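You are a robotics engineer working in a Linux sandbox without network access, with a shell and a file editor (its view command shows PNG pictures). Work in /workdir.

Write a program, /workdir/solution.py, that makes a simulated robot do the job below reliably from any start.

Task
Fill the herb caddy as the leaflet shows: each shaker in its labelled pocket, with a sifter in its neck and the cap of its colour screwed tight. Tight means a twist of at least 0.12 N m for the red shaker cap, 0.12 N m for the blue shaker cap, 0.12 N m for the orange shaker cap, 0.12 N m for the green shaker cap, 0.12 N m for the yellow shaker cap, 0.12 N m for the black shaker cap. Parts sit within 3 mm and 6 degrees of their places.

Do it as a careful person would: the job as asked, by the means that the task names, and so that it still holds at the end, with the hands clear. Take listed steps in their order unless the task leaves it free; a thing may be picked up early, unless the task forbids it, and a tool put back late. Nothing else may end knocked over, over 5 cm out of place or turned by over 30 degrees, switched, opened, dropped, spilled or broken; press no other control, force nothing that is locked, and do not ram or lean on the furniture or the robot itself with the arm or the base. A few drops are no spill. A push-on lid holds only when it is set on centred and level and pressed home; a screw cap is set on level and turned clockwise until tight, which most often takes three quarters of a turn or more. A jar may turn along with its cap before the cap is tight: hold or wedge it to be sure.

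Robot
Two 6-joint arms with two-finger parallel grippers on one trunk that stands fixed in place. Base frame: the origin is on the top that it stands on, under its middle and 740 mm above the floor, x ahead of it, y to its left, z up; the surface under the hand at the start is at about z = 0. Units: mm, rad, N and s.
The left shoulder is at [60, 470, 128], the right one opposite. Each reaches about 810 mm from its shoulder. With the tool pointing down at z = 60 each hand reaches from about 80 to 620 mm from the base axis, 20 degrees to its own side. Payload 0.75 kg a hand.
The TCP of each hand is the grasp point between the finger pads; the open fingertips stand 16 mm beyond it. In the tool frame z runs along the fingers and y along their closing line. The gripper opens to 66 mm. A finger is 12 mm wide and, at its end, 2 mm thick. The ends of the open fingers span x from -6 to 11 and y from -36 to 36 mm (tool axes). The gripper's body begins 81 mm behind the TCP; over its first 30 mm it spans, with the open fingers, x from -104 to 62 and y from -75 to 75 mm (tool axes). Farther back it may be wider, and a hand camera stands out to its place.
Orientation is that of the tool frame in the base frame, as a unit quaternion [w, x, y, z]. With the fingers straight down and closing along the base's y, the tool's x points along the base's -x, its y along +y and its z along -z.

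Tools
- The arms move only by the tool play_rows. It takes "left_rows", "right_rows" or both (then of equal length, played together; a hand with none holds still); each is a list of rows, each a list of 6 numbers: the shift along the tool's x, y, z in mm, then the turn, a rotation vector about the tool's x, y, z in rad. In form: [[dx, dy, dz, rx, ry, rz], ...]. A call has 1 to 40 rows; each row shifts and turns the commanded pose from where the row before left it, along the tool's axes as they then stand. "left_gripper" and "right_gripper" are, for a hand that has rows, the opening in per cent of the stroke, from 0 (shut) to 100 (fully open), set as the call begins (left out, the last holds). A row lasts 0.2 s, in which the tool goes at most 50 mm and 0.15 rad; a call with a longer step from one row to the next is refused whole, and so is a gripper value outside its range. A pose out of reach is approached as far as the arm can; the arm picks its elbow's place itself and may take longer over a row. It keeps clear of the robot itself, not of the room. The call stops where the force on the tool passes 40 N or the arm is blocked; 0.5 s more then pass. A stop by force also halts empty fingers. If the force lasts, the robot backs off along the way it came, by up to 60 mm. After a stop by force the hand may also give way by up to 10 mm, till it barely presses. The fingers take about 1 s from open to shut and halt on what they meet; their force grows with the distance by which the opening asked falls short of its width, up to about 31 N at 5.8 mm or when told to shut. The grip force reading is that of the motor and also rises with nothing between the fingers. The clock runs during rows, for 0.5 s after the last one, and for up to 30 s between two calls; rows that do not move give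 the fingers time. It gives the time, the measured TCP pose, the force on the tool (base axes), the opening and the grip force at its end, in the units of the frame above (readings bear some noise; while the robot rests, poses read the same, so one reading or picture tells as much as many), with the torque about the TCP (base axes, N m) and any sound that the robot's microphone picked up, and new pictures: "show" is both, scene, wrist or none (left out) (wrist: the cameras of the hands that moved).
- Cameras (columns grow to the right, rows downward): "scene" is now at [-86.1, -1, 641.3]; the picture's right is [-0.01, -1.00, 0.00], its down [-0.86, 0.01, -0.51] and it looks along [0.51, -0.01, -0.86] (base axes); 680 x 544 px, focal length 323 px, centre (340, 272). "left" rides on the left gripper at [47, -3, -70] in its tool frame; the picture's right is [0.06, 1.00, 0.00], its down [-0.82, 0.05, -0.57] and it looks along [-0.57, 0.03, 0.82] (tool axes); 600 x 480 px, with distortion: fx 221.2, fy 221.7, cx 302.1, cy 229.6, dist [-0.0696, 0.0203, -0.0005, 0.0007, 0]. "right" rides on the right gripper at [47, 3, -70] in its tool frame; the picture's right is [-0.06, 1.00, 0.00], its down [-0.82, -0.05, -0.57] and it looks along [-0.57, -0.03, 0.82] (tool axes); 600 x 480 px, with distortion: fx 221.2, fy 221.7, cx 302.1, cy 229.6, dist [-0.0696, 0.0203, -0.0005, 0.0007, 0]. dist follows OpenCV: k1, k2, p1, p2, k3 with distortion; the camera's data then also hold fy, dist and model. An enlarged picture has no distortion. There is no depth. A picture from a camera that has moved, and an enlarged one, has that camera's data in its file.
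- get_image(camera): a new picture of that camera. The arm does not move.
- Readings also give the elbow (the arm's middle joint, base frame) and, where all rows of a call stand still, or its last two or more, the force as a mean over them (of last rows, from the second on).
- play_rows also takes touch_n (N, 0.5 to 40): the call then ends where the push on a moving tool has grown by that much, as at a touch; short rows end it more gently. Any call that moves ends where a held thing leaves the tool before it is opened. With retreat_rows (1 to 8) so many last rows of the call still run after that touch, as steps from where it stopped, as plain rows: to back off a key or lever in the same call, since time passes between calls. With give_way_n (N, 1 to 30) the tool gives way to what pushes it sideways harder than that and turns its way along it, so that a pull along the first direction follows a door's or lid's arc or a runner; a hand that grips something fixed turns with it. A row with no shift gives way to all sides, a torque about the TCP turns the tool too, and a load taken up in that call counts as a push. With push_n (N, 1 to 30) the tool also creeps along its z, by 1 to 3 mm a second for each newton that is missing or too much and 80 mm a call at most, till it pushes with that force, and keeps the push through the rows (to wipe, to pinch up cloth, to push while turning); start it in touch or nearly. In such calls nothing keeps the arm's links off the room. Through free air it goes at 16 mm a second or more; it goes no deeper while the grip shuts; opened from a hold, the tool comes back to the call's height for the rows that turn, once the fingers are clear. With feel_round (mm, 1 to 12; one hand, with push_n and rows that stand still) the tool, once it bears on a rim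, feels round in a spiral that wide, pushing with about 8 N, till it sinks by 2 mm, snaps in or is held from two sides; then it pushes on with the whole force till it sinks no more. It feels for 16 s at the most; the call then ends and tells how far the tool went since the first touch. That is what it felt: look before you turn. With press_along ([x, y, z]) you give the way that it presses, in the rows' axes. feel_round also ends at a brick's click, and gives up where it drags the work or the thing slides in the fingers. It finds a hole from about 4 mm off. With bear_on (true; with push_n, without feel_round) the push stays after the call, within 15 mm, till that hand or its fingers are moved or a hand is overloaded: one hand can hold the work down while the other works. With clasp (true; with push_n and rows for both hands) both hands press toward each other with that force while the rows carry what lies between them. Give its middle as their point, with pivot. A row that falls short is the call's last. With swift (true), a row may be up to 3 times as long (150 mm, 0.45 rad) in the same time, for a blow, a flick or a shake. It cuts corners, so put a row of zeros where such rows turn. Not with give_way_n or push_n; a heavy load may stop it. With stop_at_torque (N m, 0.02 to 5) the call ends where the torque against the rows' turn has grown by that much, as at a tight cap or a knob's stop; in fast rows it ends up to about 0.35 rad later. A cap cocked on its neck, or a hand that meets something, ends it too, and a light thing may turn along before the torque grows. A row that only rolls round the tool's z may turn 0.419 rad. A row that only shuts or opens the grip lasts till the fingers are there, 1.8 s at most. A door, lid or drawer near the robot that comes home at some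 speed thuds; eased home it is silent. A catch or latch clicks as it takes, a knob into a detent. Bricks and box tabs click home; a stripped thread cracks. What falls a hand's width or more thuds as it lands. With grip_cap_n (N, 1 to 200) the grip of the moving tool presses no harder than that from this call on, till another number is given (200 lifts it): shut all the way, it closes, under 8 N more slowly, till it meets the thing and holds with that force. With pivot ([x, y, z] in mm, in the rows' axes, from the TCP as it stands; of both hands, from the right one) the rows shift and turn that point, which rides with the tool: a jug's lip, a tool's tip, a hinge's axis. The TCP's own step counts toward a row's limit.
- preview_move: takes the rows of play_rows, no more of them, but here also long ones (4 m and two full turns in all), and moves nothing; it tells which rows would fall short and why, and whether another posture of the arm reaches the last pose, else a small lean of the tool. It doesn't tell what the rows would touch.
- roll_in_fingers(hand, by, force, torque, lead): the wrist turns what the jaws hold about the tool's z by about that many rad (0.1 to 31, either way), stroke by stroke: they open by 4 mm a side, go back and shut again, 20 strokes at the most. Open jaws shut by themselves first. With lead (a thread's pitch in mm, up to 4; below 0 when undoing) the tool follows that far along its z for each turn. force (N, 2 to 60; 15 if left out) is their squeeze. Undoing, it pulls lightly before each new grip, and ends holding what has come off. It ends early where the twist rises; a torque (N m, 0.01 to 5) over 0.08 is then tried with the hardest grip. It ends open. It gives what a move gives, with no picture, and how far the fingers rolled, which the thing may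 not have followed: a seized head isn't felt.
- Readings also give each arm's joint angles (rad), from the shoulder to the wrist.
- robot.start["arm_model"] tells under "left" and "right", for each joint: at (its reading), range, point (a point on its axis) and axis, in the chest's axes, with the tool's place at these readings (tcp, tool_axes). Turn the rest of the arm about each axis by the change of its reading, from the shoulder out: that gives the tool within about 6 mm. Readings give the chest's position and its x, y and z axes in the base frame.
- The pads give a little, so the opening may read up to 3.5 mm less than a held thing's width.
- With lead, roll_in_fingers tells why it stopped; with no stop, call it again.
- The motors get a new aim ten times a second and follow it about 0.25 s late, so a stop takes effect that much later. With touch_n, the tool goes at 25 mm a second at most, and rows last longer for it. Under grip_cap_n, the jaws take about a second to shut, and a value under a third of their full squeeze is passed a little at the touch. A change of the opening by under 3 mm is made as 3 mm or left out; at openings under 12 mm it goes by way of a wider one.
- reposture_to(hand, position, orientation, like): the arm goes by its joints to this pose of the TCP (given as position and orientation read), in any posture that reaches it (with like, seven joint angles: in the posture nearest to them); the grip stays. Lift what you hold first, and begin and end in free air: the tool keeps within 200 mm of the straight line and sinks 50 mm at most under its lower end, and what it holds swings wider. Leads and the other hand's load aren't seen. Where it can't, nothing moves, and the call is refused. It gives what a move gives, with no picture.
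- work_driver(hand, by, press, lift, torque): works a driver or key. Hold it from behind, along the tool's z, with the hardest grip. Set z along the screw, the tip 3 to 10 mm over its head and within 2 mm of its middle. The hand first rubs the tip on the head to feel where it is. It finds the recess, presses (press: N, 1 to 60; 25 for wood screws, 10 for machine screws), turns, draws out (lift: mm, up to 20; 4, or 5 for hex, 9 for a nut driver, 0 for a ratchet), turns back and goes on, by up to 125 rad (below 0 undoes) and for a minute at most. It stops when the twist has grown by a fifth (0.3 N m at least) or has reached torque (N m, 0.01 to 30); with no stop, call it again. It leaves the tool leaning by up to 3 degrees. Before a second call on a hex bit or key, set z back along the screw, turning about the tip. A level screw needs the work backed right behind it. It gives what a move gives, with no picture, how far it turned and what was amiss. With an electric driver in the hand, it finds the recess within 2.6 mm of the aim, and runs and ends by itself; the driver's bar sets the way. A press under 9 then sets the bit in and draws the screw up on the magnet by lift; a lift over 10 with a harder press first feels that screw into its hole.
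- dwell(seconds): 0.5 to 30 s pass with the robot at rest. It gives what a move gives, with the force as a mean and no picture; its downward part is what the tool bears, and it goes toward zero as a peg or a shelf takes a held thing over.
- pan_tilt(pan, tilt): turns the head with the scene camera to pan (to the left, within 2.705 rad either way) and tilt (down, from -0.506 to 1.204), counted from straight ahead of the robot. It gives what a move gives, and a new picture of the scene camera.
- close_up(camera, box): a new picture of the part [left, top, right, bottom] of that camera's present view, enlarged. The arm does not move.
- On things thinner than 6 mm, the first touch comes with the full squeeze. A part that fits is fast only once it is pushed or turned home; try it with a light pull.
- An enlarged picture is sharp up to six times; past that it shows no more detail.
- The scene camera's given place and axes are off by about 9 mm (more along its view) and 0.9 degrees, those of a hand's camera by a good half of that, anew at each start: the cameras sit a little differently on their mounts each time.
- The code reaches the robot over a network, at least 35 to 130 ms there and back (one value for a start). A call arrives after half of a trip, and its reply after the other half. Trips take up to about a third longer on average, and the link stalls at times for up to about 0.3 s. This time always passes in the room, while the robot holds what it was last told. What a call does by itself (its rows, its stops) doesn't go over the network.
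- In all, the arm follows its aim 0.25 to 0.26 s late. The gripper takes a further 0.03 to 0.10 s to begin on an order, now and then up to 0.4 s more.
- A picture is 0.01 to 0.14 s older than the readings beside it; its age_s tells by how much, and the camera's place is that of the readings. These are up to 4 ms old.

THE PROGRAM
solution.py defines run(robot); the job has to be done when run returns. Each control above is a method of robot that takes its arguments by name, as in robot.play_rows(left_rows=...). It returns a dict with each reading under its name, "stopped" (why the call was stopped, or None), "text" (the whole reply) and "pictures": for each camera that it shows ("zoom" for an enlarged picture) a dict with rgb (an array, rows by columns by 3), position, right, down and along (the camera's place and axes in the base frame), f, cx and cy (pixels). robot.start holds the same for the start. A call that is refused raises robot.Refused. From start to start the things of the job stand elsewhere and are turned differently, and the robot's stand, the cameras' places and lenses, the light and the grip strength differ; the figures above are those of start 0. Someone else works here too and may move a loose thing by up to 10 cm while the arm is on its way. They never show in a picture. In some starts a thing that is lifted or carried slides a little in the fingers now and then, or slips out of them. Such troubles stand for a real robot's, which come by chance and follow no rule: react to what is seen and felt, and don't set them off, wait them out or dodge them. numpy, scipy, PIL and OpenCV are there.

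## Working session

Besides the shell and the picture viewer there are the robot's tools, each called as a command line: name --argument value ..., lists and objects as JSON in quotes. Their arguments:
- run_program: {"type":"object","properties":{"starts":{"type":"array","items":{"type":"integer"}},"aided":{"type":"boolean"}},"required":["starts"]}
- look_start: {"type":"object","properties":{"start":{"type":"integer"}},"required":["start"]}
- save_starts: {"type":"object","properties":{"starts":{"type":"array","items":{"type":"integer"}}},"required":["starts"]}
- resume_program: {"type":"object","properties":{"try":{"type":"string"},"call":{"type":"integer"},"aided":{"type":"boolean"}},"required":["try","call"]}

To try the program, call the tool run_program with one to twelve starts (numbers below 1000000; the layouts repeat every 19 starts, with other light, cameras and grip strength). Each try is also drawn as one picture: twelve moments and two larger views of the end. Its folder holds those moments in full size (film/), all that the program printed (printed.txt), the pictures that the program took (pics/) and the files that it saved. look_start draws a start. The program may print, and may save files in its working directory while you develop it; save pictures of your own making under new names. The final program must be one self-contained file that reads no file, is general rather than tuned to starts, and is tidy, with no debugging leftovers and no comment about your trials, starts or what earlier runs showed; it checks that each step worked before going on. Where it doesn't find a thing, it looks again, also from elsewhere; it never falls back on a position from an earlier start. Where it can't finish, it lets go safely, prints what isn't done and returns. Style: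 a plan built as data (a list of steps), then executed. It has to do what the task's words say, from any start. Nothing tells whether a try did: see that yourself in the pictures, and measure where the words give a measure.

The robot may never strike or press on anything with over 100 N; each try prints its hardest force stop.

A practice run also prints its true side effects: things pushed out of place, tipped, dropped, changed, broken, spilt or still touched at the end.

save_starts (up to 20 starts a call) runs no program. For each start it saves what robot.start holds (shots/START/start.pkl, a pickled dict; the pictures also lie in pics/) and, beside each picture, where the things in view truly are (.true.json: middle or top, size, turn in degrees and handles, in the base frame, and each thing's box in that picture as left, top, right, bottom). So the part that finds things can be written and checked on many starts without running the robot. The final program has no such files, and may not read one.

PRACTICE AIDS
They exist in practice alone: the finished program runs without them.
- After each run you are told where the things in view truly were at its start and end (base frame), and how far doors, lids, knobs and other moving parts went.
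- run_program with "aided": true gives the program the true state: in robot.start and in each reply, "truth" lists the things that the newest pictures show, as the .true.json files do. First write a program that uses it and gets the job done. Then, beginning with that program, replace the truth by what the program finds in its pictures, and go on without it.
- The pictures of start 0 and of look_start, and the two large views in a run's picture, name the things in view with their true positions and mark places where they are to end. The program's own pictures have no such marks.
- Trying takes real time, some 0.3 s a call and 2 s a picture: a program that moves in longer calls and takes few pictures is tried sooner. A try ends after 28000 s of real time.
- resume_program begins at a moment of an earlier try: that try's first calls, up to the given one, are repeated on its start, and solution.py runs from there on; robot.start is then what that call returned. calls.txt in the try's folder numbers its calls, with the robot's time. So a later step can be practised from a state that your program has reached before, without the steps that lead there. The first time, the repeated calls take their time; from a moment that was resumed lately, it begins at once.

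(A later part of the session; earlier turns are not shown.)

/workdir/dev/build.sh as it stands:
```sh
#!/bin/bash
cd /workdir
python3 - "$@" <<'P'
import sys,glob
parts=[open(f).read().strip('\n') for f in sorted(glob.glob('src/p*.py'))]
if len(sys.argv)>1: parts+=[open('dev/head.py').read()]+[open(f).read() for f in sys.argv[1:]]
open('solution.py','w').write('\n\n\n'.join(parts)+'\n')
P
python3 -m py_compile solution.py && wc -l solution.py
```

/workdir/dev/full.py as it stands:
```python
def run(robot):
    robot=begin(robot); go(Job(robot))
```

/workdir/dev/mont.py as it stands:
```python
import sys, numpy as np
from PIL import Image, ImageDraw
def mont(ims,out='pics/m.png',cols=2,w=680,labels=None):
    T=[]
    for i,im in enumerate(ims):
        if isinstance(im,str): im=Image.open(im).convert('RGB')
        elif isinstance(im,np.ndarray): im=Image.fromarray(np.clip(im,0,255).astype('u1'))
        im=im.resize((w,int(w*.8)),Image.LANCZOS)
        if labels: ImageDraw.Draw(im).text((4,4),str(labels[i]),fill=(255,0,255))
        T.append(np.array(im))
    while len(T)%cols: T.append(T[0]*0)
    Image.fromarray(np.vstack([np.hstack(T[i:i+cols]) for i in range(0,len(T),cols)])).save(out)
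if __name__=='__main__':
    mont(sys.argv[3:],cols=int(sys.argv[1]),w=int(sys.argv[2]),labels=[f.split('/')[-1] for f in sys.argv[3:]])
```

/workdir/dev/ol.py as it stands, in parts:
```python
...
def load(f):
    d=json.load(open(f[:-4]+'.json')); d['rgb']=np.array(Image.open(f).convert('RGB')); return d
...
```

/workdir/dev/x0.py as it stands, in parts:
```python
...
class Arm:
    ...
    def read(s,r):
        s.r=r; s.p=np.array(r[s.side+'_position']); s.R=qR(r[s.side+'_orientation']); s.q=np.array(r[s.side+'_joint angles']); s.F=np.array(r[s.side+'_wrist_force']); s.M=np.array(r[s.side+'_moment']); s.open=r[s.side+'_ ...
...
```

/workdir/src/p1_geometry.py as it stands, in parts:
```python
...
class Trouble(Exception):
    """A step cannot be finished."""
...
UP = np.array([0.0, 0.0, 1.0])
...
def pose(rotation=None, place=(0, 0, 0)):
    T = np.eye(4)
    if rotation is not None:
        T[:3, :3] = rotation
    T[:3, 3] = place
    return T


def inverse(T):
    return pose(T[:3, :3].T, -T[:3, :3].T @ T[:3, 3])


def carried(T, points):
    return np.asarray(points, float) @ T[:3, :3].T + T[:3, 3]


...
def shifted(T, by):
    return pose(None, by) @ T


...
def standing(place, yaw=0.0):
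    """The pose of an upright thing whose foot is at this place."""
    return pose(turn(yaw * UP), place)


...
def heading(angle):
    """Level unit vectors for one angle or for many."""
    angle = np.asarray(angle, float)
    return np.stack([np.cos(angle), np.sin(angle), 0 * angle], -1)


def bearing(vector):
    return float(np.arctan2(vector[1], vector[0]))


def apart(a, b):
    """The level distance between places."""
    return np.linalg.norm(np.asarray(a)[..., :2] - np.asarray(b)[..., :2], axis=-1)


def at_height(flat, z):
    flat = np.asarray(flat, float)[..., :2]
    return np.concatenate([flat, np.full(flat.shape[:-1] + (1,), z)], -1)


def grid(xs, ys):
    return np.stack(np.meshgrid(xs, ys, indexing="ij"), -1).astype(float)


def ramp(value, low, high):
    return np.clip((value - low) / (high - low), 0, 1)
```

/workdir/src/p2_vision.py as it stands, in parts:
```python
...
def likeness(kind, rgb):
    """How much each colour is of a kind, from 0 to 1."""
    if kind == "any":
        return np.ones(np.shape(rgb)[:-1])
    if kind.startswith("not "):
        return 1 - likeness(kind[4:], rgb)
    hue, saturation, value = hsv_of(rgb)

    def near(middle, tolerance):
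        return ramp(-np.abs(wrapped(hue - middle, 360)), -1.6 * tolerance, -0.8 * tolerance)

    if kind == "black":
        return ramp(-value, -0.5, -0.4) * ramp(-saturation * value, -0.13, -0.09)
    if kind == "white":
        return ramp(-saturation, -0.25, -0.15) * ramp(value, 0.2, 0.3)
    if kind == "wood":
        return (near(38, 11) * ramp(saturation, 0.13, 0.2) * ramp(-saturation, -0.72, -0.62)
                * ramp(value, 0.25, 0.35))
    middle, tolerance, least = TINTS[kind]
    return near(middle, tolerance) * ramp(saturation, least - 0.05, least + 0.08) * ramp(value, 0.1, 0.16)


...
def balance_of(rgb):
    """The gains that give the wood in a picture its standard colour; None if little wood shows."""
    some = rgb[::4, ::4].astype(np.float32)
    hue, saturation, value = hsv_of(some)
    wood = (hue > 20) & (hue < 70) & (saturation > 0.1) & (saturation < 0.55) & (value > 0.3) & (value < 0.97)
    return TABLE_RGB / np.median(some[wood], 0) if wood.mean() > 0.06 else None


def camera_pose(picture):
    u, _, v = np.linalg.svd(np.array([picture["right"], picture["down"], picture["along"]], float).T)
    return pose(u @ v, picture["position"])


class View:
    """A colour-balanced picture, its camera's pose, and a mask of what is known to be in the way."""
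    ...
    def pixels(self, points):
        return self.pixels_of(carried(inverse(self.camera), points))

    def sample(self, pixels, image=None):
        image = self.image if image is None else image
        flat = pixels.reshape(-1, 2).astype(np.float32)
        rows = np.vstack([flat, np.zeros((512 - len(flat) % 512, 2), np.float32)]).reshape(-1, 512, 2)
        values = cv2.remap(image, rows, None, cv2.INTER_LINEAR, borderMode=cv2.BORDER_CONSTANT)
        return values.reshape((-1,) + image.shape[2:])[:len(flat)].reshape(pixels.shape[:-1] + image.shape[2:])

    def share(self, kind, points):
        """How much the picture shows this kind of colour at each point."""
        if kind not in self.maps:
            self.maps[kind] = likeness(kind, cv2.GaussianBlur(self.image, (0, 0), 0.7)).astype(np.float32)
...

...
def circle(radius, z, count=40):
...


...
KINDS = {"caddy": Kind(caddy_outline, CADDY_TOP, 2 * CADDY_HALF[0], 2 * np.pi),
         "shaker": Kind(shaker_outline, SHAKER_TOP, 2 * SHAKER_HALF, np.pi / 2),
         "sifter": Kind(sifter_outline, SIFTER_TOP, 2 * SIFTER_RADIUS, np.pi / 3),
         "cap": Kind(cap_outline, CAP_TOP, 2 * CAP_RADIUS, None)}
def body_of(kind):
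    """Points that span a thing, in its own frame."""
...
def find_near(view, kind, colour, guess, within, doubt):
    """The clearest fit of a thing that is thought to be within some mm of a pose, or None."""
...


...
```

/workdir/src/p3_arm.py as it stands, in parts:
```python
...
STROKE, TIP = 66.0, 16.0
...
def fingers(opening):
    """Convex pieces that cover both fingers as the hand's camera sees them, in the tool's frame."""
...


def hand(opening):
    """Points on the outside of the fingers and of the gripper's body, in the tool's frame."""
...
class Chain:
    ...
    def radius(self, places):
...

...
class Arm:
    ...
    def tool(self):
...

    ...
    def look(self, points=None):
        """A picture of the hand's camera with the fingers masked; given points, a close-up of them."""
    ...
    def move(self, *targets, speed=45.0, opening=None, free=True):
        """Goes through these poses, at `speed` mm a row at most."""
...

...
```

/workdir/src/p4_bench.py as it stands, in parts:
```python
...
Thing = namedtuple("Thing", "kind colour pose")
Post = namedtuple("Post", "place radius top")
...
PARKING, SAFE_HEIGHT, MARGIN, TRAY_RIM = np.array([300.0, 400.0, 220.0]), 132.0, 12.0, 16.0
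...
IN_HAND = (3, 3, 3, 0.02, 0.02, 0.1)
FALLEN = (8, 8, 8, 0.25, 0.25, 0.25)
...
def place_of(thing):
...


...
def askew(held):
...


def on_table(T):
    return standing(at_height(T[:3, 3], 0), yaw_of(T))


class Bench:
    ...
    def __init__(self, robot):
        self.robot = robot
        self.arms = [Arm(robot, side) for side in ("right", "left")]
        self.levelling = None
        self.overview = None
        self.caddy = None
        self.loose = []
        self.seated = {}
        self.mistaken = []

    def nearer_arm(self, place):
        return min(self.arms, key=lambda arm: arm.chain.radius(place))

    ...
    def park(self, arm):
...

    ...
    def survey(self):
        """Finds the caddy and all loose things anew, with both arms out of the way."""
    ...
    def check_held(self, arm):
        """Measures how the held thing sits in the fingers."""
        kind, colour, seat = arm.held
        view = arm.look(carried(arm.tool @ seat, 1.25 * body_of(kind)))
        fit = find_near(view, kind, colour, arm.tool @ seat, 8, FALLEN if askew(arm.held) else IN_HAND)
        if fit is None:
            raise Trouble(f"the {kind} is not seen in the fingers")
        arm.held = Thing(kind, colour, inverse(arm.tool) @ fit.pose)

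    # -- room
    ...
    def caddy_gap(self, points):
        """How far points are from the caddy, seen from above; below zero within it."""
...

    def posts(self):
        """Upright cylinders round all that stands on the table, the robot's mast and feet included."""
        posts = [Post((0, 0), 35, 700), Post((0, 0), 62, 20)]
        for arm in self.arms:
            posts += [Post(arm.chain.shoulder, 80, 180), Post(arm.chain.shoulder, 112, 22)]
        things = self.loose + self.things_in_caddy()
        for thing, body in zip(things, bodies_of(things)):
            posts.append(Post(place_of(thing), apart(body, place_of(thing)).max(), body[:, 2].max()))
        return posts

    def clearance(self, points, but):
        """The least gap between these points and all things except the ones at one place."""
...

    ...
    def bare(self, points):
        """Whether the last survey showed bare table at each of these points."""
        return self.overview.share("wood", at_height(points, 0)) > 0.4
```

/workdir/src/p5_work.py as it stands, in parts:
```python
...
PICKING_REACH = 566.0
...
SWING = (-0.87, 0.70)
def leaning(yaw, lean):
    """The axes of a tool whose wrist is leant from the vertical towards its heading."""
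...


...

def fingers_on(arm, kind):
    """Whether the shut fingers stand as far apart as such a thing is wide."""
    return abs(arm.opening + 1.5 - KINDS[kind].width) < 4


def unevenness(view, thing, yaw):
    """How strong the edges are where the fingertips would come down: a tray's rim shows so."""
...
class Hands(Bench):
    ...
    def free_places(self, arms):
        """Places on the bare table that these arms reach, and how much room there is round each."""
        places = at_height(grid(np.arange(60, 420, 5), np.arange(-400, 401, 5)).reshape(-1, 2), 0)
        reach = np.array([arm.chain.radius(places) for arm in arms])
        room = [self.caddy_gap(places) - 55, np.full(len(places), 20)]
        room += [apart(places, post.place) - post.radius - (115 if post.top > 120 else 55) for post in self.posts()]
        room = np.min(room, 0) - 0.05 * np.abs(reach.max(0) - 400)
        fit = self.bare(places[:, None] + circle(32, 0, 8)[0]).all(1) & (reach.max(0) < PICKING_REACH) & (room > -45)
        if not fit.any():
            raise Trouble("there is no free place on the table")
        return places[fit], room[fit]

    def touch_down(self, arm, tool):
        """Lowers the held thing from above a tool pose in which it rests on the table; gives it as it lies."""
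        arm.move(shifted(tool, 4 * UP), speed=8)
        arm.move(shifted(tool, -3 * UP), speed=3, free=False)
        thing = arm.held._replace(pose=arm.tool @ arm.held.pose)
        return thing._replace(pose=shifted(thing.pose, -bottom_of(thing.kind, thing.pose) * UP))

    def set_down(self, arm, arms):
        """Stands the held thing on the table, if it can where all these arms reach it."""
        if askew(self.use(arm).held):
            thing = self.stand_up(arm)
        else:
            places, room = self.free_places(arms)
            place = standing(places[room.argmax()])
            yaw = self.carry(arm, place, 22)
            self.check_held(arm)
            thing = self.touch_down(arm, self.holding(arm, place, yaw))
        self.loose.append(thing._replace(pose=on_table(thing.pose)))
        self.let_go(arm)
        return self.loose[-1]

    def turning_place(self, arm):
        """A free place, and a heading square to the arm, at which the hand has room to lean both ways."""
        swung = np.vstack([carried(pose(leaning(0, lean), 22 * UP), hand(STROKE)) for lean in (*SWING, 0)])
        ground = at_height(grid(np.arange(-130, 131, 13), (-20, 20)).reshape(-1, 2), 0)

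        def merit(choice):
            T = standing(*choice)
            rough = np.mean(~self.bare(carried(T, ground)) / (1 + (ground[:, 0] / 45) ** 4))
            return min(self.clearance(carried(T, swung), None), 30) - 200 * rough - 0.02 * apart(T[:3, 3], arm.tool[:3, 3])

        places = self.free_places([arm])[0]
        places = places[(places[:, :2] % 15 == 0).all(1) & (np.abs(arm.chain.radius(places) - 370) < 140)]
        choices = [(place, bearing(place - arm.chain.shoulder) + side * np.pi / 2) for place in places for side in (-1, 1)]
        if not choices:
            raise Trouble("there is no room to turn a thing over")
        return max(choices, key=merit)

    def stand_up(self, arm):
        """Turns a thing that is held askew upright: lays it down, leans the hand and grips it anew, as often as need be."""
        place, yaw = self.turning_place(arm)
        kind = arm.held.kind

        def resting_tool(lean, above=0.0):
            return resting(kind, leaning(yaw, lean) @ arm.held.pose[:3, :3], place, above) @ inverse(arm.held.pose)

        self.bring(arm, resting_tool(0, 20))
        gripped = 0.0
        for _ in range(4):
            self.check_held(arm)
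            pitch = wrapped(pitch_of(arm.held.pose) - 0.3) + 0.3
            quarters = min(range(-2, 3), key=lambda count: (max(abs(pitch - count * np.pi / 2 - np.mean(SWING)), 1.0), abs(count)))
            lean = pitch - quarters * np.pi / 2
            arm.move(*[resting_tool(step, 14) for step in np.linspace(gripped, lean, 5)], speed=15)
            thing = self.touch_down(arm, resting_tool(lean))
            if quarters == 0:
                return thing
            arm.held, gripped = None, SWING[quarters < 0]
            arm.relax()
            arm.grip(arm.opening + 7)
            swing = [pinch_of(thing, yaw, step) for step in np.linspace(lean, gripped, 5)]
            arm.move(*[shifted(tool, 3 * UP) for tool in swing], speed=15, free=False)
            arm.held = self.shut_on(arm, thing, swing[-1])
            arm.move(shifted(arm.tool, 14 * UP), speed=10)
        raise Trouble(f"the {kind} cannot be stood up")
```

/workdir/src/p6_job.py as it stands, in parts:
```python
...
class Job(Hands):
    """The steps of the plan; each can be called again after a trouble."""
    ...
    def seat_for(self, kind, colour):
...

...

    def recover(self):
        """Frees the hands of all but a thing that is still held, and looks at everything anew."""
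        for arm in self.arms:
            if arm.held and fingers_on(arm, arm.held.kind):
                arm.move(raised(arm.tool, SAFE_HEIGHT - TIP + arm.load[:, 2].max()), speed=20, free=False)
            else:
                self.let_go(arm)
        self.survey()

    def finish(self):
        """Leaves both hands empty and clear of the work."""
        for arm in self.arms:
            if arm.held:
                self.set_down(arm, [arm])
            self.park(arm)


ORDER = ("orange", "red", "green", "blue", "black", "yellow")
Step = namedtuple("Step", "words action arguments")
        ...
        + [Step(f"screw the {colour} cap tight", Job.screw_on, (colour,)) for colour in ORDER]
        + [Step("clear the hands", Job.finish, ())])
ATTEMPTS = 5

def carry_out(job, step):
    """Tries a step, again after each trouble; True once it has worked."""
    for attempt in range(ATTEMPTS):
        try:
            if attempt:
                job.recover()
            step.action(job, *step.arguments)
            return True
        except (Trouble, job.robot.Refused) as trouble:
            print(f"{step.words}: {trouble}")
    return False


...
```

View /workdir/start0/pics/000_scene.png

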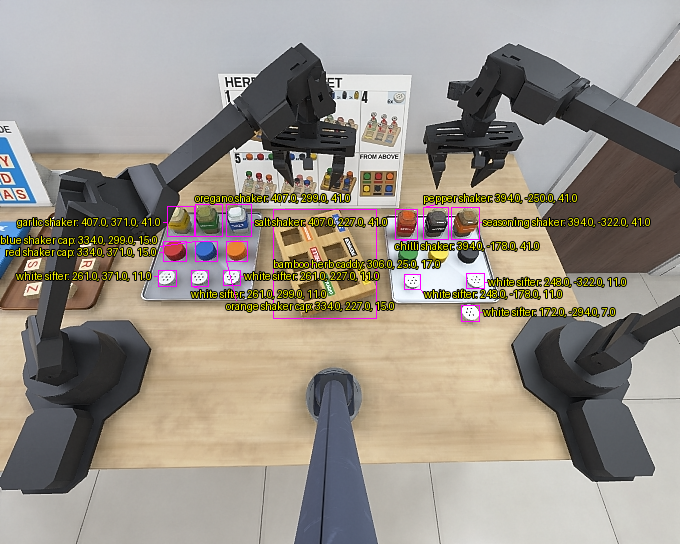

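```bash
cd /workdir && cp -r src /tmp/src_ctx_b && python3 - <<'P'
import re
def sub(f,a,b,n=1):
    s=open(f).read(); assert s.count(a)>=1,(f,a); open(f,'w').write(s.replace(a,b,n))
f='src/p4_bench.py'
sub(f,'''        return self.overview.share("wood", at_height(points, 0)) > 0.4''','''        return self.overview.share("wood", points) > 0.4

    def open_table(self, points):
        """How far each point is from the nearest spot that is not bare table, such as a tray's rim."""
        corner, cell = np.array([-120, -600]), 4
        spots = at_height(grid(np.arange(corner[0], 600, cell), np.arange(corner[1], 600, cell)), 0)
        bare = cv2.medianBlur((self.bare(spots) & self.bare(spots + TRAY_RIM * UP)).astype(np.uint8), 3)
        gaps = cell * cv2.distanceTransform(np.pad(bare, 1), cv2.DIST_L2, 5)[1:-1, 1:-1]
        i, j = np.moveaxis(np.clip(np.round((points[..., :2] - corner) / cell), 0, np.array(bare.shape) - 1), -1, 0)
        return gaps[i.astype(int), j.astype(int)]''')
sub(f,'''        """Measures how the held thing sits in the fingers."""
        kind, colour, seat = arm.held
        view = arm.look(carried(arm.tool @ seat, 1.25 * body_of(kind)))
        fit = find_near(view, kind, colour, arm.tool @ seat, 8, FALLEN if askew(arm.held) else IN_HAND)
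        if fit is None:
            raise Trouble(f"the {kind} is not seen in the fingers")
        arm.held = Thing(kind, colour, inverse(arm.tool) @ fit.pose)
''','''        """Measures how the held thing sits in the fingers; False if it is felt there but not made out."""
        kind, colour, seat = arm.held
        if not fingers_on(arm, kind):
            raise Trouble(f"the {kind} has left the fingers")
        view = arm.look(carried(arm.tool @ seat, 1.25 * body_of(kind)))
        for doubt in (IN_HAND, FALLEN)[askew(arm.held):]:
            fit = find_near(view, kind, colour, arm.tool @ seat, 8, doubt)
            if fit is not None:
                arm.held = Thing(kind, colour, inverse(arm.tool) @ fit.pose)
                return True
        return False
''')
sub(f,'''def on_table(T):''','''def fingers_on(arm, kind):
    """Whether the shut fingers stand as far apart as such a thing is wide."""
    return abs(arm.opening + 1.5 - KINDS[kind].width) < 4


def on_table(T):''')
sub(f,'''        self.mistaken = []

''','''        self.mistaken = []
        self.bumps = []

''')
sub(f,'''Post((0, 0), 62, 20)]''','''Post((0, 0), 62, 20), *self.bumps]''')
f='src/p5_work.py'
sub(f,'''def fingers_on(arm, kind):
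    """Whether the shut fingers stand as far apart as such a thing is wide."""
    return abs(arm.opening + 1.5 - KINDS[kind].width) < 4


''','')
sub(f,'''        places = at_height(grid(np.arange(60, 420, 5), np.arange(-400, 401, 5)).reshape(-1, 2), 0)
        reach = np.array([arm.chain.radius(places) for arm in arms])
        room = [self.caddy_gap(places) - 55, np.full(len(places), 20)]
''','''        places = at_height(grid(np.arange(15, 420, 5), np.arange(-400, 401, 5)).reshape(-1, 2), 0)
        reach = np.array([arm.chain.radius(places) for arm in arms])
        open_table = self.open_table(places)
        room = [self.caddy_gap(places) - 55, open_table - 45, np.full(len(places), 20)]
''')
sub(f,'''        fit = self.bare(places[:, None] + circle(32, 0, 8)[0]).all(1) & (reach.max(0) < PICKING_REACH) & (room > -45)''',
'''        fit = (open_table > 32) & (reach.max(0) < PICKING_REACH) & (room > -45)''')
sub(f,'''        arm.move(shifted(tool, 4 * UP), speed=8)
        arm.move(shifted(tool, -3 * UP), speed=3, free=False)
        thing = arm.held._replace(pose=arm.tool @ arm.held.pose)
''','''        arm.move(shifted(tool, 4 * UP), speed=8, free=False)
        if arm.tool[2, 3] < tool[2, 3] + 10:
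            arm.move(shifted(tool, -3 * UP), speed=3, free=False)
        thing = arm.held._replace(pose=arm.tool @ arm.held.pose)
        if arm.tool[2, 3] > tool[2, 3] + 6:
            self.bumps.append(Post(place_of(thing), 10, TRAY_RIM))
            raise Trouble("the table is not free there")
''')
s=open(f).read()
a=s.index('    def turning_place'); b=s.index('    def stand_up')
s=s[:a]+'''    def turning_place(self, arm):
        """A free place, and a heading square to the arm, at which the hand has room to lean both ways."""
        swung = np.vstack([carried(pose(leaning(0, lean), 20 * UP), hand(STROKE)) for lean in (*SWING, 0)]
                          + [at_height(grid((-45, 0, 45), (-22, 22)).reshape(-1, 2), 0)])
        places = self.free_places([arm])[0]
        places = places[(places[:, :2] % 15 == 0).all(1) & (np.abs(arm.chain.radius(places) - 370) < 140)]
        choices = [(place, bearing(place - arm.chain.shoulder) + side * np.pi / 2) for place in places for side in (-1, 1)]
        if not choices:
            raise Trouble("there is no room to turn a thing over")
        sweeps = np.array([carried(standing(*choice), swung) for choice in choices])
        room = np.minimum(np.maximum(self.open_table(sweeps), sweeps[..., 2] - TRAY_RIM + 15).min(1), 25)
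        room += [min(self.clearance(sweep, None), 40) for sweep in sweeps]
        return choices[np.argmax(room - 0.02 * apart(sweeps.mean(1), arm.tool[:3, 3]))]

'''+s[b:]
open(f,'w').write(s)
f='src/p6_job.py'
sub(f,'''            self.check_held(arm)
            place = self.seat_for(kind, colour)
''','''            if not self.check_held(arm) or askew(arm.held):
                raise Trouble(f"the {kind} does not sit well in the fingers")
            place = self.seat_for(kind, colour)
''')
sub(f,'''    def recover(self):
        """Frees the hands of all but a thing that is still held, and looks at everything anew."""''','''    def recover(self, afresh):
        """Frees the hands and looks at everything anew; a thing still held is set down only to start afresh."""''')
sub(f,'''        self.survey()

    def finish(self):
        """Leaves both hands empty and clear of the work."""
        for arm in self.arms:
            if arm.held:
                self.set_down(arm, [arm])
            self.park(arm)
''','''        self.survey()
        if afresh:
            self.clear_hands()

    def clear_hands(self):
        """Leaves both hands empty and clear of the work."""
        for arm in self.arms:
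            if arm.held:
                self.set_down(arm, [arm])
            self.park(arm)
''')
sub(f,'Job.finish','Job.clear_hands')
sub(f,'job.recover()','job.recover(afresh=attempt > 1)')
sub(f,'ATTEMPTS = 5','ATTEMPTS = 7')
P
grep -n "bare(" src/*.py; cat dev/d1.py | head -30; ls dev
```

```text
src/p4_bench.py:300:    def bare(self, points):
src/p4_bench.py:308:        bare = cv2.medianBlur((self.bare(spots) & self.bare(spots + TRAY_RIM * UP)).astype(np.uint8), 3)
src/p6_job.py:40:            blocked = shift.any() and not self.bare(swept).all()
from ol import *
def drop(f):
    d=pickle.load(open(f,'rb')); vs=[]
    for x in d['views']:
        v=View.__new__(View); v.__dict__.update(x); v.image=v.image.astype('f4'); v.clear=v.clear.astype('f4'); vs.append(v)
    d['views']=vs; return d
def im(v): return np.clip(v.image,0,255).astype('u1')
if __name__=='__main__':
    ims=[];lab=[]
    for f in sorted(glob.glob('runs/030_*/drop_[0-9]*.pkl')):
        d=drop(f); t=d['truth']; print(f[9:],t['name'],t['centre'],'yaw',t['yaw'],'tilt',t['tilt'],t['foot_top_z'],len(d['views']))
        if sys.argv[1] in t['name'][-len(sys.argv[1]):] and len(d['views'])>1: ims.append(im(d['views'][1])); lab.append(f[9:-4]+' %d'%t['tilt'])
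    mont(ims,cols=6 if len(ims)>12 else 4,w=330 if len(ims)>12 else 480,labels=lab)
a1.py
a2.py
a3.py
a4.py
a5.py
a6.py
a7.py
a8.py
build.sh
cal.pkl
d1.py
d2.py
d3.py
d4.py
d5.py
d6.py
e1.py
e10.py
e11.py
e12.py
e13.py
e14.py
e2.py
e3.py
e4.py
e5.py
e6.py
e7.py
e8.py
e9.py
full.py
head.py
j1.py
j2.py
j3.py
j4.py
j5.py
j6.py
k1.py
mont.py
ol.py
rep.py
sub.py
t1.py
t10.py
t11.py
t12.py
t13.py
t14.py
t15.py
t16.py
t2.py
t3.py
t4.py
t5.py
t6.py
t7.py
t8.py
t9.py
v0.py
x0.py
```

```bash
cd /workdir && diff -r /tmp/src_ctx_b src | head -150; cat dev/ol.py
```

```text
diff -r /tmp/src_ctx_b/p4_bench.py src/p4_bench.py
48a49,53
> def fingers_on(arm, kind):
>     """Whether the shut fingers stand as far apart as such a thing is wide."""
>     return abs(arm.opening + 1.5 - KINDS[kind].width) < 4
> 
> 
64a70
>         self.bumps = []
241c247
<         """Measures how the held thing sits in the fingers."""
---
>         """Measures how the held thing sits in the fingers; False if it is felt there but not made out."""
242a249,250
>         if not fingers_on(arm, kind):
>             raise Trouble(f"the {kind} has left the fingers")
244,247c252,257
<         fit = find_near(view, kind, colour, arm.tool @ seat, 8, FALLEN if askew(arm.held) else IN_HAND)
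<         if fit is None:
<             raise Trouble(f"the {kind} is not seen in the fingers")
<         arm.held = Thing(kind, colour, inverse(arm.tool) @ fit.pose)
---
>         for doubt in (IN_HAND, FALLEN)[askew(arm.held):]:
>             fit = find_near(view, kind, colour, arm.tool @ seat, 8, doubt)
>             if fit is not None:
>                 arm.held = Thing(kind, colour, inverse(arm.tool) @ fit.pose)
>                 return True
>         return False
265c275
<         posts = [Post((0, 0), 35, 700), Post((0, 0), 62, 20)]
---
>         posts = [Post((0, 0), 35, 700), Post((0, 0), 62, 20), *self.bumps]
292c302,311
<         return self.overview.share("wood", at_height(points, 0)) > 0.4
---
>         return self.overview.share("wood", points) > 0.4
> 
>     def open_table(self, points):
>         """How far each point is from the nearest spot that is not bare table, such as a tray's rim."""
>         corner, cell = np.array([-120, -600]), 4
>         spots = at_height(grid(np.arange(corner[0], 600, cell), np.arange(corner[1], 600, cell)), 0)
>         bare = cv2.medianBlur((self.bare(spots) & self.bare(spots + TRAY_RIM * UP)).astype(np.uint8), 3)
>         gaps = cell * cv2.distanceTransform(np.pad(bare, 1), cv2.DIST_L2, 5)[1:-1, 1:-1]
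>         i, j = np.moveaxis(np.clip(np.round((points[..., :2] - corner) / cell), 0, np.array(bare.shape) - 1), -1, 0)
>         return gaps[i.astype(int), j.astype(int)]
diff -r /tmp/src_ctx_b/p5_work.py src/p5_work.py
50,54d49
< def fingers_on(arm, kind):
<     """Whether the shut fingers stand as far apart as such a thing is wide."""
<     return abs(arm.opening + 1.5 - KINDS[kind].width) < 4
< 
< 
169c164
<         places = at_height(grid(np.arange(60, 420, 5), np.arange(-400, 401, 5)).reshape(-1, 2), 0)
---
>         places = at_height(grid(np.arange(15, 420, 5), np.arange(-400, 401, 5)).reshape(-1, 2), 0)
171c166,167
<         room = [self.caddy_gap(places) - 55, np.full(len(places), 20)]
---
>         open_table = self.open_table(places)
>         room = [self.caddy_gap(places) - 55, open_table - 45, np.full(len(places), 20)]
174c170
<         fit = self.bare(places[:, None] + circle(32, 0, 8)[0]).all(1) & (reach.max(0) < PICKING_REACH) & (room > -45)
---
>         fit = (open_table > 32) & (reach.max(0) < PICKING_REACH) & (room > -45)
181,182c177,179
<         arm.move(shifted(tool, 4 * UP), speed=8)
<         arm.move(shifted(tool, -3 * UP), speed=3, free=False)
---
>         arm.move(shifted(tool, 4 * UP), speed=8, free=False)
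>         if arm.tool[2, 3] < tool[2, 3] + 10:
>             arm.move(shifted(tool, -3 * UP), speed=3, free=False)
183a181,183
>         if arm.tool[2, 3] > tool[2, 3] + 6:
>             self.bumps.append(Post(place_of(thing), 10, TRAY_RIM))
>             raise Trouble("the table is not free there")
202,209c202,203
<         swung = np.vstack([carried(pose(leaning(0, lean), 22 * UP), hand(STROKE)) for lean in (*SWING, 0)])
<         ground = at_height(grid(np.arange(-130, 131, 13), (-20, 20)).reshape(-1, 2), 0)
< 
<         def merit(choice):
<             T = standing(*choice)
<             rough = np.mean(~self.bare(carried(T, ground)) / (1 + (ground[:, 0] / 45) ** 4))
<             return min(self.clearance(carried(T, swung), None), 30) - 200 * rough - 0.02 * apart(T[:3, 3], arm.tool[:3, 3])
< 
---
>         swung = np.vstack([carried(pose(leaning(0, lean), 20 * UP), hand(STROKE)) for lean in (*SWING, 0)]
>                           + [at_height(grid((-45, 0, 45), (-22, 22)).reshape(-1, 2), 0)])
215c209,212
<         return max(choices, key=merit)
---
>         sweeps = np.array([carried(standing(*choice), swung) for choice in choices])
>         room = np.minimum(np.maximum(self.open_table(sweeps), sweeps[..., 2] - TRAY_RIM + 15).min(1), 25)
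>         room += [min(self.clearance(sweep, None), 40) for sweep in sweeps]
>         return choices[np.argmax(room - 0.02 * apart(sweeps.mean(1), arm.tool[:3, 3]))]
diff -r /tmp/src_ctx_b/p6_job.py src/p6_job.py
143c143,144
<             self.check_held(arm)
---
>             if not self.check_held(arm) or askew(arm.held):
>                 raise Trouble(f"the {kind} does not sit well in the fingers")
259,260c260,261
<     def recover(self):
<         """Frees the hands of all but a thing that is still held, and looks at everything anew."""
---
>     def recover(self, afresh):
>         """Frees the hands and looks at everything anew; a thing still held is set down only to start afresh."""
266a268,269
>         if afresh:
>             self.clear_hands()
268c271
<     def finish(self):
---
>     def clear_hands(self):
284,285c287,288
<         + [Step("clear the hands", Job.finish, ())])
< ATTEMPTS = 5
---
>         + [Step("clear the hands", Job.clear_hands, ())])
> ATTEMPTS = 7
293c296
<                 job.recover()
---
>                 job.recover(afresh=attempt > 1)
import sys,glob,json,pickle,time; sys.path.insert(0,'/workdir/dev')
from PIL import Image
from mont import mont
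import os
for f in sorted(glob.glob('/workdir/src/p*.py')): exec(compile(open(f).read(),f,'exec'))
np.set_printoptions(precision=2, suppress=True, linewidth=170)
def load(f):
    d=json.load(open(f[:-4]+'.json')); d['rgb']=np.array(Image.open(f).convert('RGB')); return d
def overlay(view,items,zoom=1,crop=None,reach=1.0):
    im=np.clip(view.image*(0.6+0.4*view.clear[...,None]),0,255).astype('u1')
    o=np.zeros(2)
    if crop is not None:
        pts=np.vstack([view.pixels(carried(T,body_of(k))) for k,c,T in items]); m=(pts.min(0)+pts.max(0))/2; h=max(np.ptp(pts[:,0])/2,np.ptp(pts[:,1])/1.6)*crop
        o=m-[h,h*.8]; zoom=340/h
        im=cv2.warpAffine(im,np.array([[zoom,0,-o[0]*zoom],[0,zoom,-o[1]*zoom]]),(680,544),flags=cv2.INTER_CUBIC)
    for k,c,T in items:
        for e in KINDS[k].outline(carried(inverse(T),view.camera[:3,3]),c):
            if not len(e.points): continue
            tg,n,found,vis,sc=trace(view,T,e,reach); here=view.pixels(carried(T,e.points))
            for a,b,f,v in zip(here,tg,found,vis):
                good=f and np.linalg.norm(a-b)<max(.9,.45*sc[0])
                cv2.circle(im,tuple(np.round((a-o)*zoom).astype(int).tolist()),2 if crop else 1,(0,255,255) if good else (255,0,255) if v else (90,90,255),-1)
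    return im
def views(f):
    L=pickle.load(open(f,'rb'))
    for d in L:
        v=View.__new__(View); v.__dict__.update(d['view']); v.image=v.image.astype('f4'); v.clear=v.clear.astype('f4'); d['view']=v
    return L
```

```bash
cd /workdir && cat > dev/f1.py <<'P'
from ol import *
class FR:
    Refused=Exception
def offline(path):
    d=pickle.load(open(path,'rb')); r=FR(); r.start=d['start']; b=Job(r)
    b.__dict__.update({k:v for k,v in (d.get('own') or {k:d[k] for k in('levelling','caddy','seated')}).items()}); b.loose=[Thing(*t) for t in d['loose']]
    b.overview=View.__new__(View); b.overview.__dict__.update(d['overview']); b.overview.image=b.overview.image.astype('f4')
    for a,x in zip(b.arms,d['arms']):
        a.chain.errors=x.pop('errors'); h=x.pop('held'); a.__dict__.update(x); a.held=h and Thing(*h)
    return b
def topmap(b,z=0):
    G=at_height(grid(np.arange(600,-120,-2),np.arange(600,-600,-2)),z)
    im=np.clip(b.overview.sample(b.overview.pixels(G)),0,255).astype('u1')
    return G,np.ascontiguousarray(im)
def px(p): return (int((600-p[1])/2),int((600-p[0])/2))
if __name__=='__main__':
    ims=[];lab=[]
    for f in sys.argv[1:]:
        b=offline(f); G,im=topmap(b); o=b.open_table(G)
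        im[(o>32)&(o<37)]=(0,160,0); im[o==0]=(im[o==0]*.6).astype('u1')
        t0=time.time()
        P,room=b.free_places(b.arms); p=P[room.argmax()]; cv2.circle(im,px(p),14,(255,0,0),2); print(f,'relay',p,room.max())
        for a in b.arms:
            t0=time.time(); p,yaw=b.turning_place(a); print('  turn',a.side,p,np.degrees(yaw).round(),'r',a.chain.radius(p).round(),'%.1fs'%(time.time()-t0))
            cv2.circle(im,px(p),14,(0,0,255),2); cv2.line(im,px(p),px(p+80*heading(yaw)),(0,0,255),2)
        ims.append(im); lab.append(f[5:])
    mont(ims,cols=3,w=600,labels=lab)
P
python3 dev/f1.py runs/026_start{0,3,4,9,12}/state_04.pkl runs/033_start{0,5,7}/state_up.pkl runs/030_start1/state_02.pkl 2>&1 | tail -40
```

```text
runs/026_start0/state_04.pkl relay [150. -80.   0.] 12.39602432550804
  turn right [  45. -210.    0.] 3.0 r 259.0 0.7s
  turn left [ 90. 180.   0.] -174.0 r 287.0 0.7s
runs/026_start3/state_04.pkl relay [170.  -5.   0.] 15.85850295915104
  turn right [  90. -195.    0.] -6.0 r 282.0 0.9s
  turn left [120. 240.   0.] -165.0 r 232.0 0.9s
runs/026_start4/state_04.pkl relay [170.   5.   0.] 15.914741936164148
  turn right [ 105. -135.    0.] 172.0 r 333.0 0.6s
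  turn left [ 60. 240.   0.] -180.0 r 234.0 0.8s
runs/026_start9/state_04.pkl relay [130. -90.   0.] -0.09273666345725395
  turn right [  15. -180.    0.] 9.0 r 289.0 0.6s
  turn left [390. 135.   0.] -135.0 r 469.0 0.1s
runs/026_start12/state_04.pkl relay [160.  65.   0.] 12.645871537050464
  turn right [  45. -195.    0.] 3.0 r 274.0 0.6s
  turn left [105. 150.   0.] -172.0 r 323.0 0.8s
runs/033_start0/state_up.pkl relay [170. -90.   0.] 0.3258234467474086
  turn right [  45. -225.    0.] 4.0 r 244.0 0.6s
  turn left [ 90. 210.   0.] -173.0 r 257.0 0.7s
runs/033_start5/state_up.pkl relay [165. -40.   0.] 13.553832372247847
  turn right [  15. -225.    0.] 10.0 r 241.0 0.6s
  turn left [ 60. 180.   0.] -180.0 r 297.0 0.6s
runs/033_start7/state_up.pkl relay [125.  95.   0.] -1.0637154858558855
  turn right [  15. -180.    0.] 9.0 r 289.0 0.5s
  turn left [ 60. 240.   0.] -180.0 r 238.0 0.6s
runs/030_start1/state_02.pkl relay [170.   0.   0.] 15.82928970168718
  turn right [  30. -180.    0.] 6.0 r 293.0 0.7s
  turn left [ 60. 225.   0.] -180.0 r 245.0 0.9s
```

View /workdir/pics/m.png

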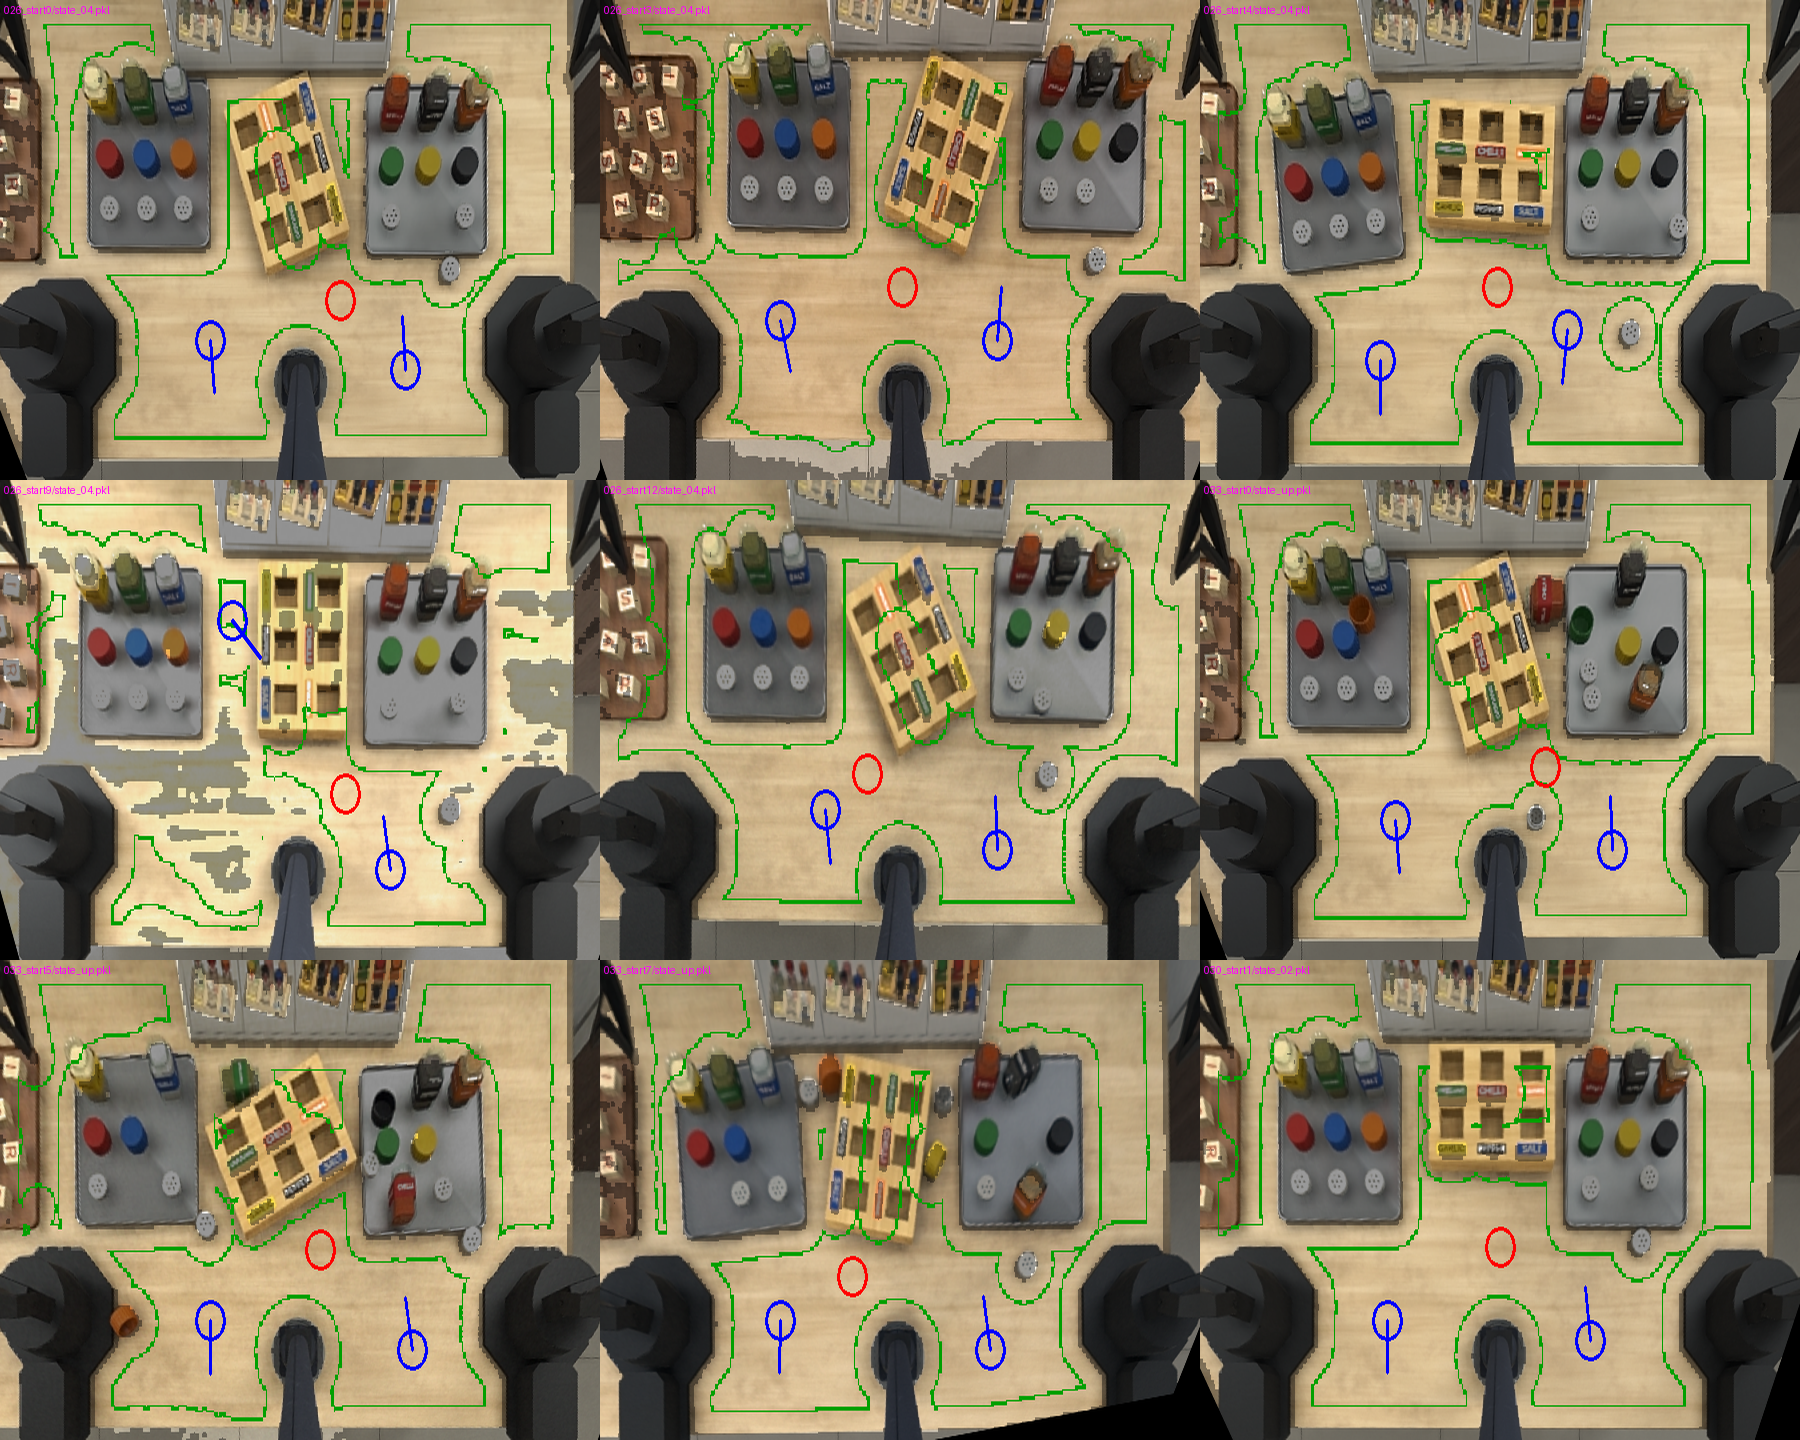

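```bash
cd /workdir && cat > dev/f2.py <<'P'
from ol import *
ims=[];lab=[]
for d in sorted(glob.glob('shots/*'),key=lambda s:int(s.split('/')[1])):
    st=pickle.load(open(d+'/start.pkl','rb')); p=st['pictures']['scene']; rgb=np.asarray(p['rgb'])
    g=balance_of(rgb); v=View(p,camera_pose(p),np.ones(3))
    G=at_height(grid(np.arange(30,170,4),np.r_[np.arange(-280,-80,4),np.arange(80,280,4)]),0); c=v.sample(v.pixels(G)).reshape(-1,3)
    print(d,g,np.median(c,0),np.median(c,0)*g,'p98',np.percentile(c,98,0))
    if (np.median(c,0)*g)[0]>225: ims.append(rgb); lab.append(d)
mont(ims[:6],cols=3,w=600,labels=lab)
P
python3 dev/f2.py
```

```text
shots/0 [0.99 0.97 0.92] [210.   187.16 153.34] [206.9  181.96 140.82] p98 [226.34 208.   173.97]
shots/1 [0.99 0.95 0.91] [210.3  191.37 155.45] [208.22 182.01 140.84] p98 [223.06 205.81 169.62]
shots/2 [1.08 1.   0.91] [195.87 184.88 157.17] [210.61 184.88 142.4 ] p98 [207.15 198.03 171.48]
shots/3 [1.09 1.05 1.07] [190.78 166.83 124.34] [208.5  175.88 133.23] p98 [201.63 177.87 135.83]
shots/4 [1.01 0.96 0.87] [204.42 188.07 160.97] [205.44 180.84 140.2 ] p98 [222.57 209.41 186.81]
shots/5 [0.95 0.95 0.89] [220.3  191.45 153.86] [209.81 182.08 137.56] p98 [241.45 214.51 177.05]
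shots/6 [1.03 1.02 1.  ] [206.13 184.19 146.23] [212.5  187.4  146.23] p98 [224.75 203.17 165.32]
shots/7 [1.31 1.14 1.02] [156.88 157.7  138.31] [205.07 180.37 141.46] p98 [166.66 169.87 151.96]
shots/8 [1.11 1.1  1.06] [187.62 165.91 134.45] [208.47 182.6  142.92] p98 [209.43 188.61 157.79]
shots/9 [0.95 0.92 0.87] [254.51 242.74 200.42] [241.24 223.58 173.44] p98 [255.   255.   238.18]
shots/10 [1.1  1.11 1.05] [186.3  163.51 134.12] [205.85 181.1  140.36] p98 [204.69 185.36 158.1 ]
shots/11 [1.13 1.04 0.99] [186.07 177.43 148.  ] [210.25 184.83 145.84] p98 [211.88 206.25 180.11]
shots/12 [1.   0.92 0.81] [207.21 196.69 173.79] [206.18 180.21 140.49] p98 [220.86 213.38 193.58]
shots/13 [1.1  1.02 0.91] [186.6  176.94 153.13] [205.05 180.02 139.68] p98 [200.5  194.2  172.09]
shots/14 [1.09 1.07 0.99] [187.59 168.45 141.06] [205.02 179.75 139.  ] p98 [200.87 182.94 156.71]
shots/15 [1.01 1.01 0.96] [206.35 182.02 148.6 ] [208.43 183.07 142.28] p98 [226.4  205.16 172.19]
shots/16 [1.27 1.23 1.13] [163.88 147.81 124.  ] [207.44 182.16 140.67] p98 [185.36 171.19 150.3 ]
shots/17 [0.99 0.97 0.96] [214.75 189.02 149.78] [212.62 183.77 143.41] p98 [232.53 208.67 169.31]
shots/18 [1.1  1.1  1.05] [190.95 161.34 123.09] [209.84 177.58 129.82] p98 [204.08 175.62 137.75]
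shots/21 [1.01 0.96 0.87] [203.63 187.56 161.31] [205.69 180.35 139.6 ] p98 [217.03 202.28 176.22]
shots/22 [0.94 0.92 0.87] [236.37 204.72 162.44] [221.95 187.57 141.48] p98 [253.11 221.62 179.  ]
shots/40 [1.12 1.1  1.1 ] [188.38 164.   124.03] [211.66 180.5  136.13] p98 [198.09 174.96 136.16]
shots/41 [1.03 0.96 0.89] [204.79 193.73 161.94] [211.12 185.26 143.83] p98 [219.41 212.1  181.69]
shots/59 [0.97 0.92 0.84] [212.32 196.62 165.91] [205.14 181.1  139.98] p98 [238.06 228.22 201.1 ]
shots/60 [0.98 0.97 0.92] [213.11 188.75 154.21] [208.94 183.51 141.62] p98 [226.88 203.68 170.25]
shots/78 [1.06 0.99 0.91] [197.56 185.95 156.01] [209.06 183.85 142.31] p98 [232.02 223.26 195.  ]
shots/79 [1.09 1.06 1.02] [193.28 173.11 140.45] [210.09 183.6  142.57] p98 [212.71 193.81 162.1 ]
shots/97 [1.02 0.98 0.88] [202.   184.91 159.22] [206.12 180.78 140.48] p98 [217.31 200.96 174.74]
shots/98 [1.03 1.05 0.96] [205.06 170.5  134.06] [211.41 179.75 128.35] p98 [223.11 188.53 152.47]
shots/116 [0.92 0.89 0.86] [229.15 198.51 154.45] [211.2  177.25 132.81] p98 [241.81 215.75 172.31]
shots/117 [1.14 1.13 1.1 ] [187.75 164.81 130.  ] [213.36 186.07 142.68] p98 [207.82 185.13 150.84]
shots/135 [1.03 1.02 1.01] [204.2  179.41 142.52] [210.51 183.6  143.58] p98 [217.94 194.12 157.72]
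shots/136 [1.04 1.04 0.98] [205.19 180.   148.44] [212.64 186.39 145.21] p98 [232.98 207.87 177.89]
shots/154 [1.   0.99 0.9 ] [211.36 176.16 140.21] [210.3  175.16 126.19] p98 [226.81 192.09 157.15]
shots/155 [1.09 1.01 0.94] [191.3  180.11 150.4 ] [207.93 182.19 141.  ] p98 [203.32 194.91 166.77]
shots/173 [1.04 1.02 0.99] [201.06 180.57 144.67] [209.44 184.8  143.61] p98 [219.64 201.19 165.44]
shots/174 [1.11 1.08 1.02] [191.97 173.27 142.14] [213.3  187.17 145.37] p98 [203.53 185.63 154.65]
shots/192 [1.06 1.07 1.01] [201.88 175.94 144.16] [214.76 187.74 145.23] p98 [214.25 190.4  159.49]
shots/193 [1.05 1.04 1.  ] [200.38 178.17 144.53] [209.82 184.5  144.53] p98 [215.26 193.55 160.81]
```

```bash
cd /workdir && python3 - <<'P'
def sub(f,a,b,n=1):
    s=open(f).read(); assert s.count(a)>=1,(f,a); open(f,'w').write(s.replace(a,b,n))
sub('src/p2_vision.py','''    if kind == "wood":
''','''    if kind == "table":
        return np.maximum(likeness("wood", rgb), ramp(value, 0.86, 0.92) * ramp(-saturation, -0.3, -0.2))
    if kind == "wood":
''')
sub('src/p4_bench.py','self.overview.share("wood", points)','self.overview.share("table", points)')
P
python3 dev/f1.py runs/026_start9/state_04.pkl runs/026_start0/state_04.pkl && dev/build.sh dev/full.py
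```

```text
runs/026_start9/state_04.pkl relay [135.  95.   0.] 5.795219856651727
  turn right [  15. -180.    0.] 9.0 r 289.0 0.6s
  turn left [ 75. 240.   0.] -176.0 r 230.0 0.8s
runs/026_start0/state_04.pkl relay [150. -80.   0.] 12.39602432550804
  turn right [  45. -210.    0.] 3.0 r 259.0 0.6s
  turn left [ 90. 180.   0.] -174.0 r 287.0 0.7s
2003 solution.py
```

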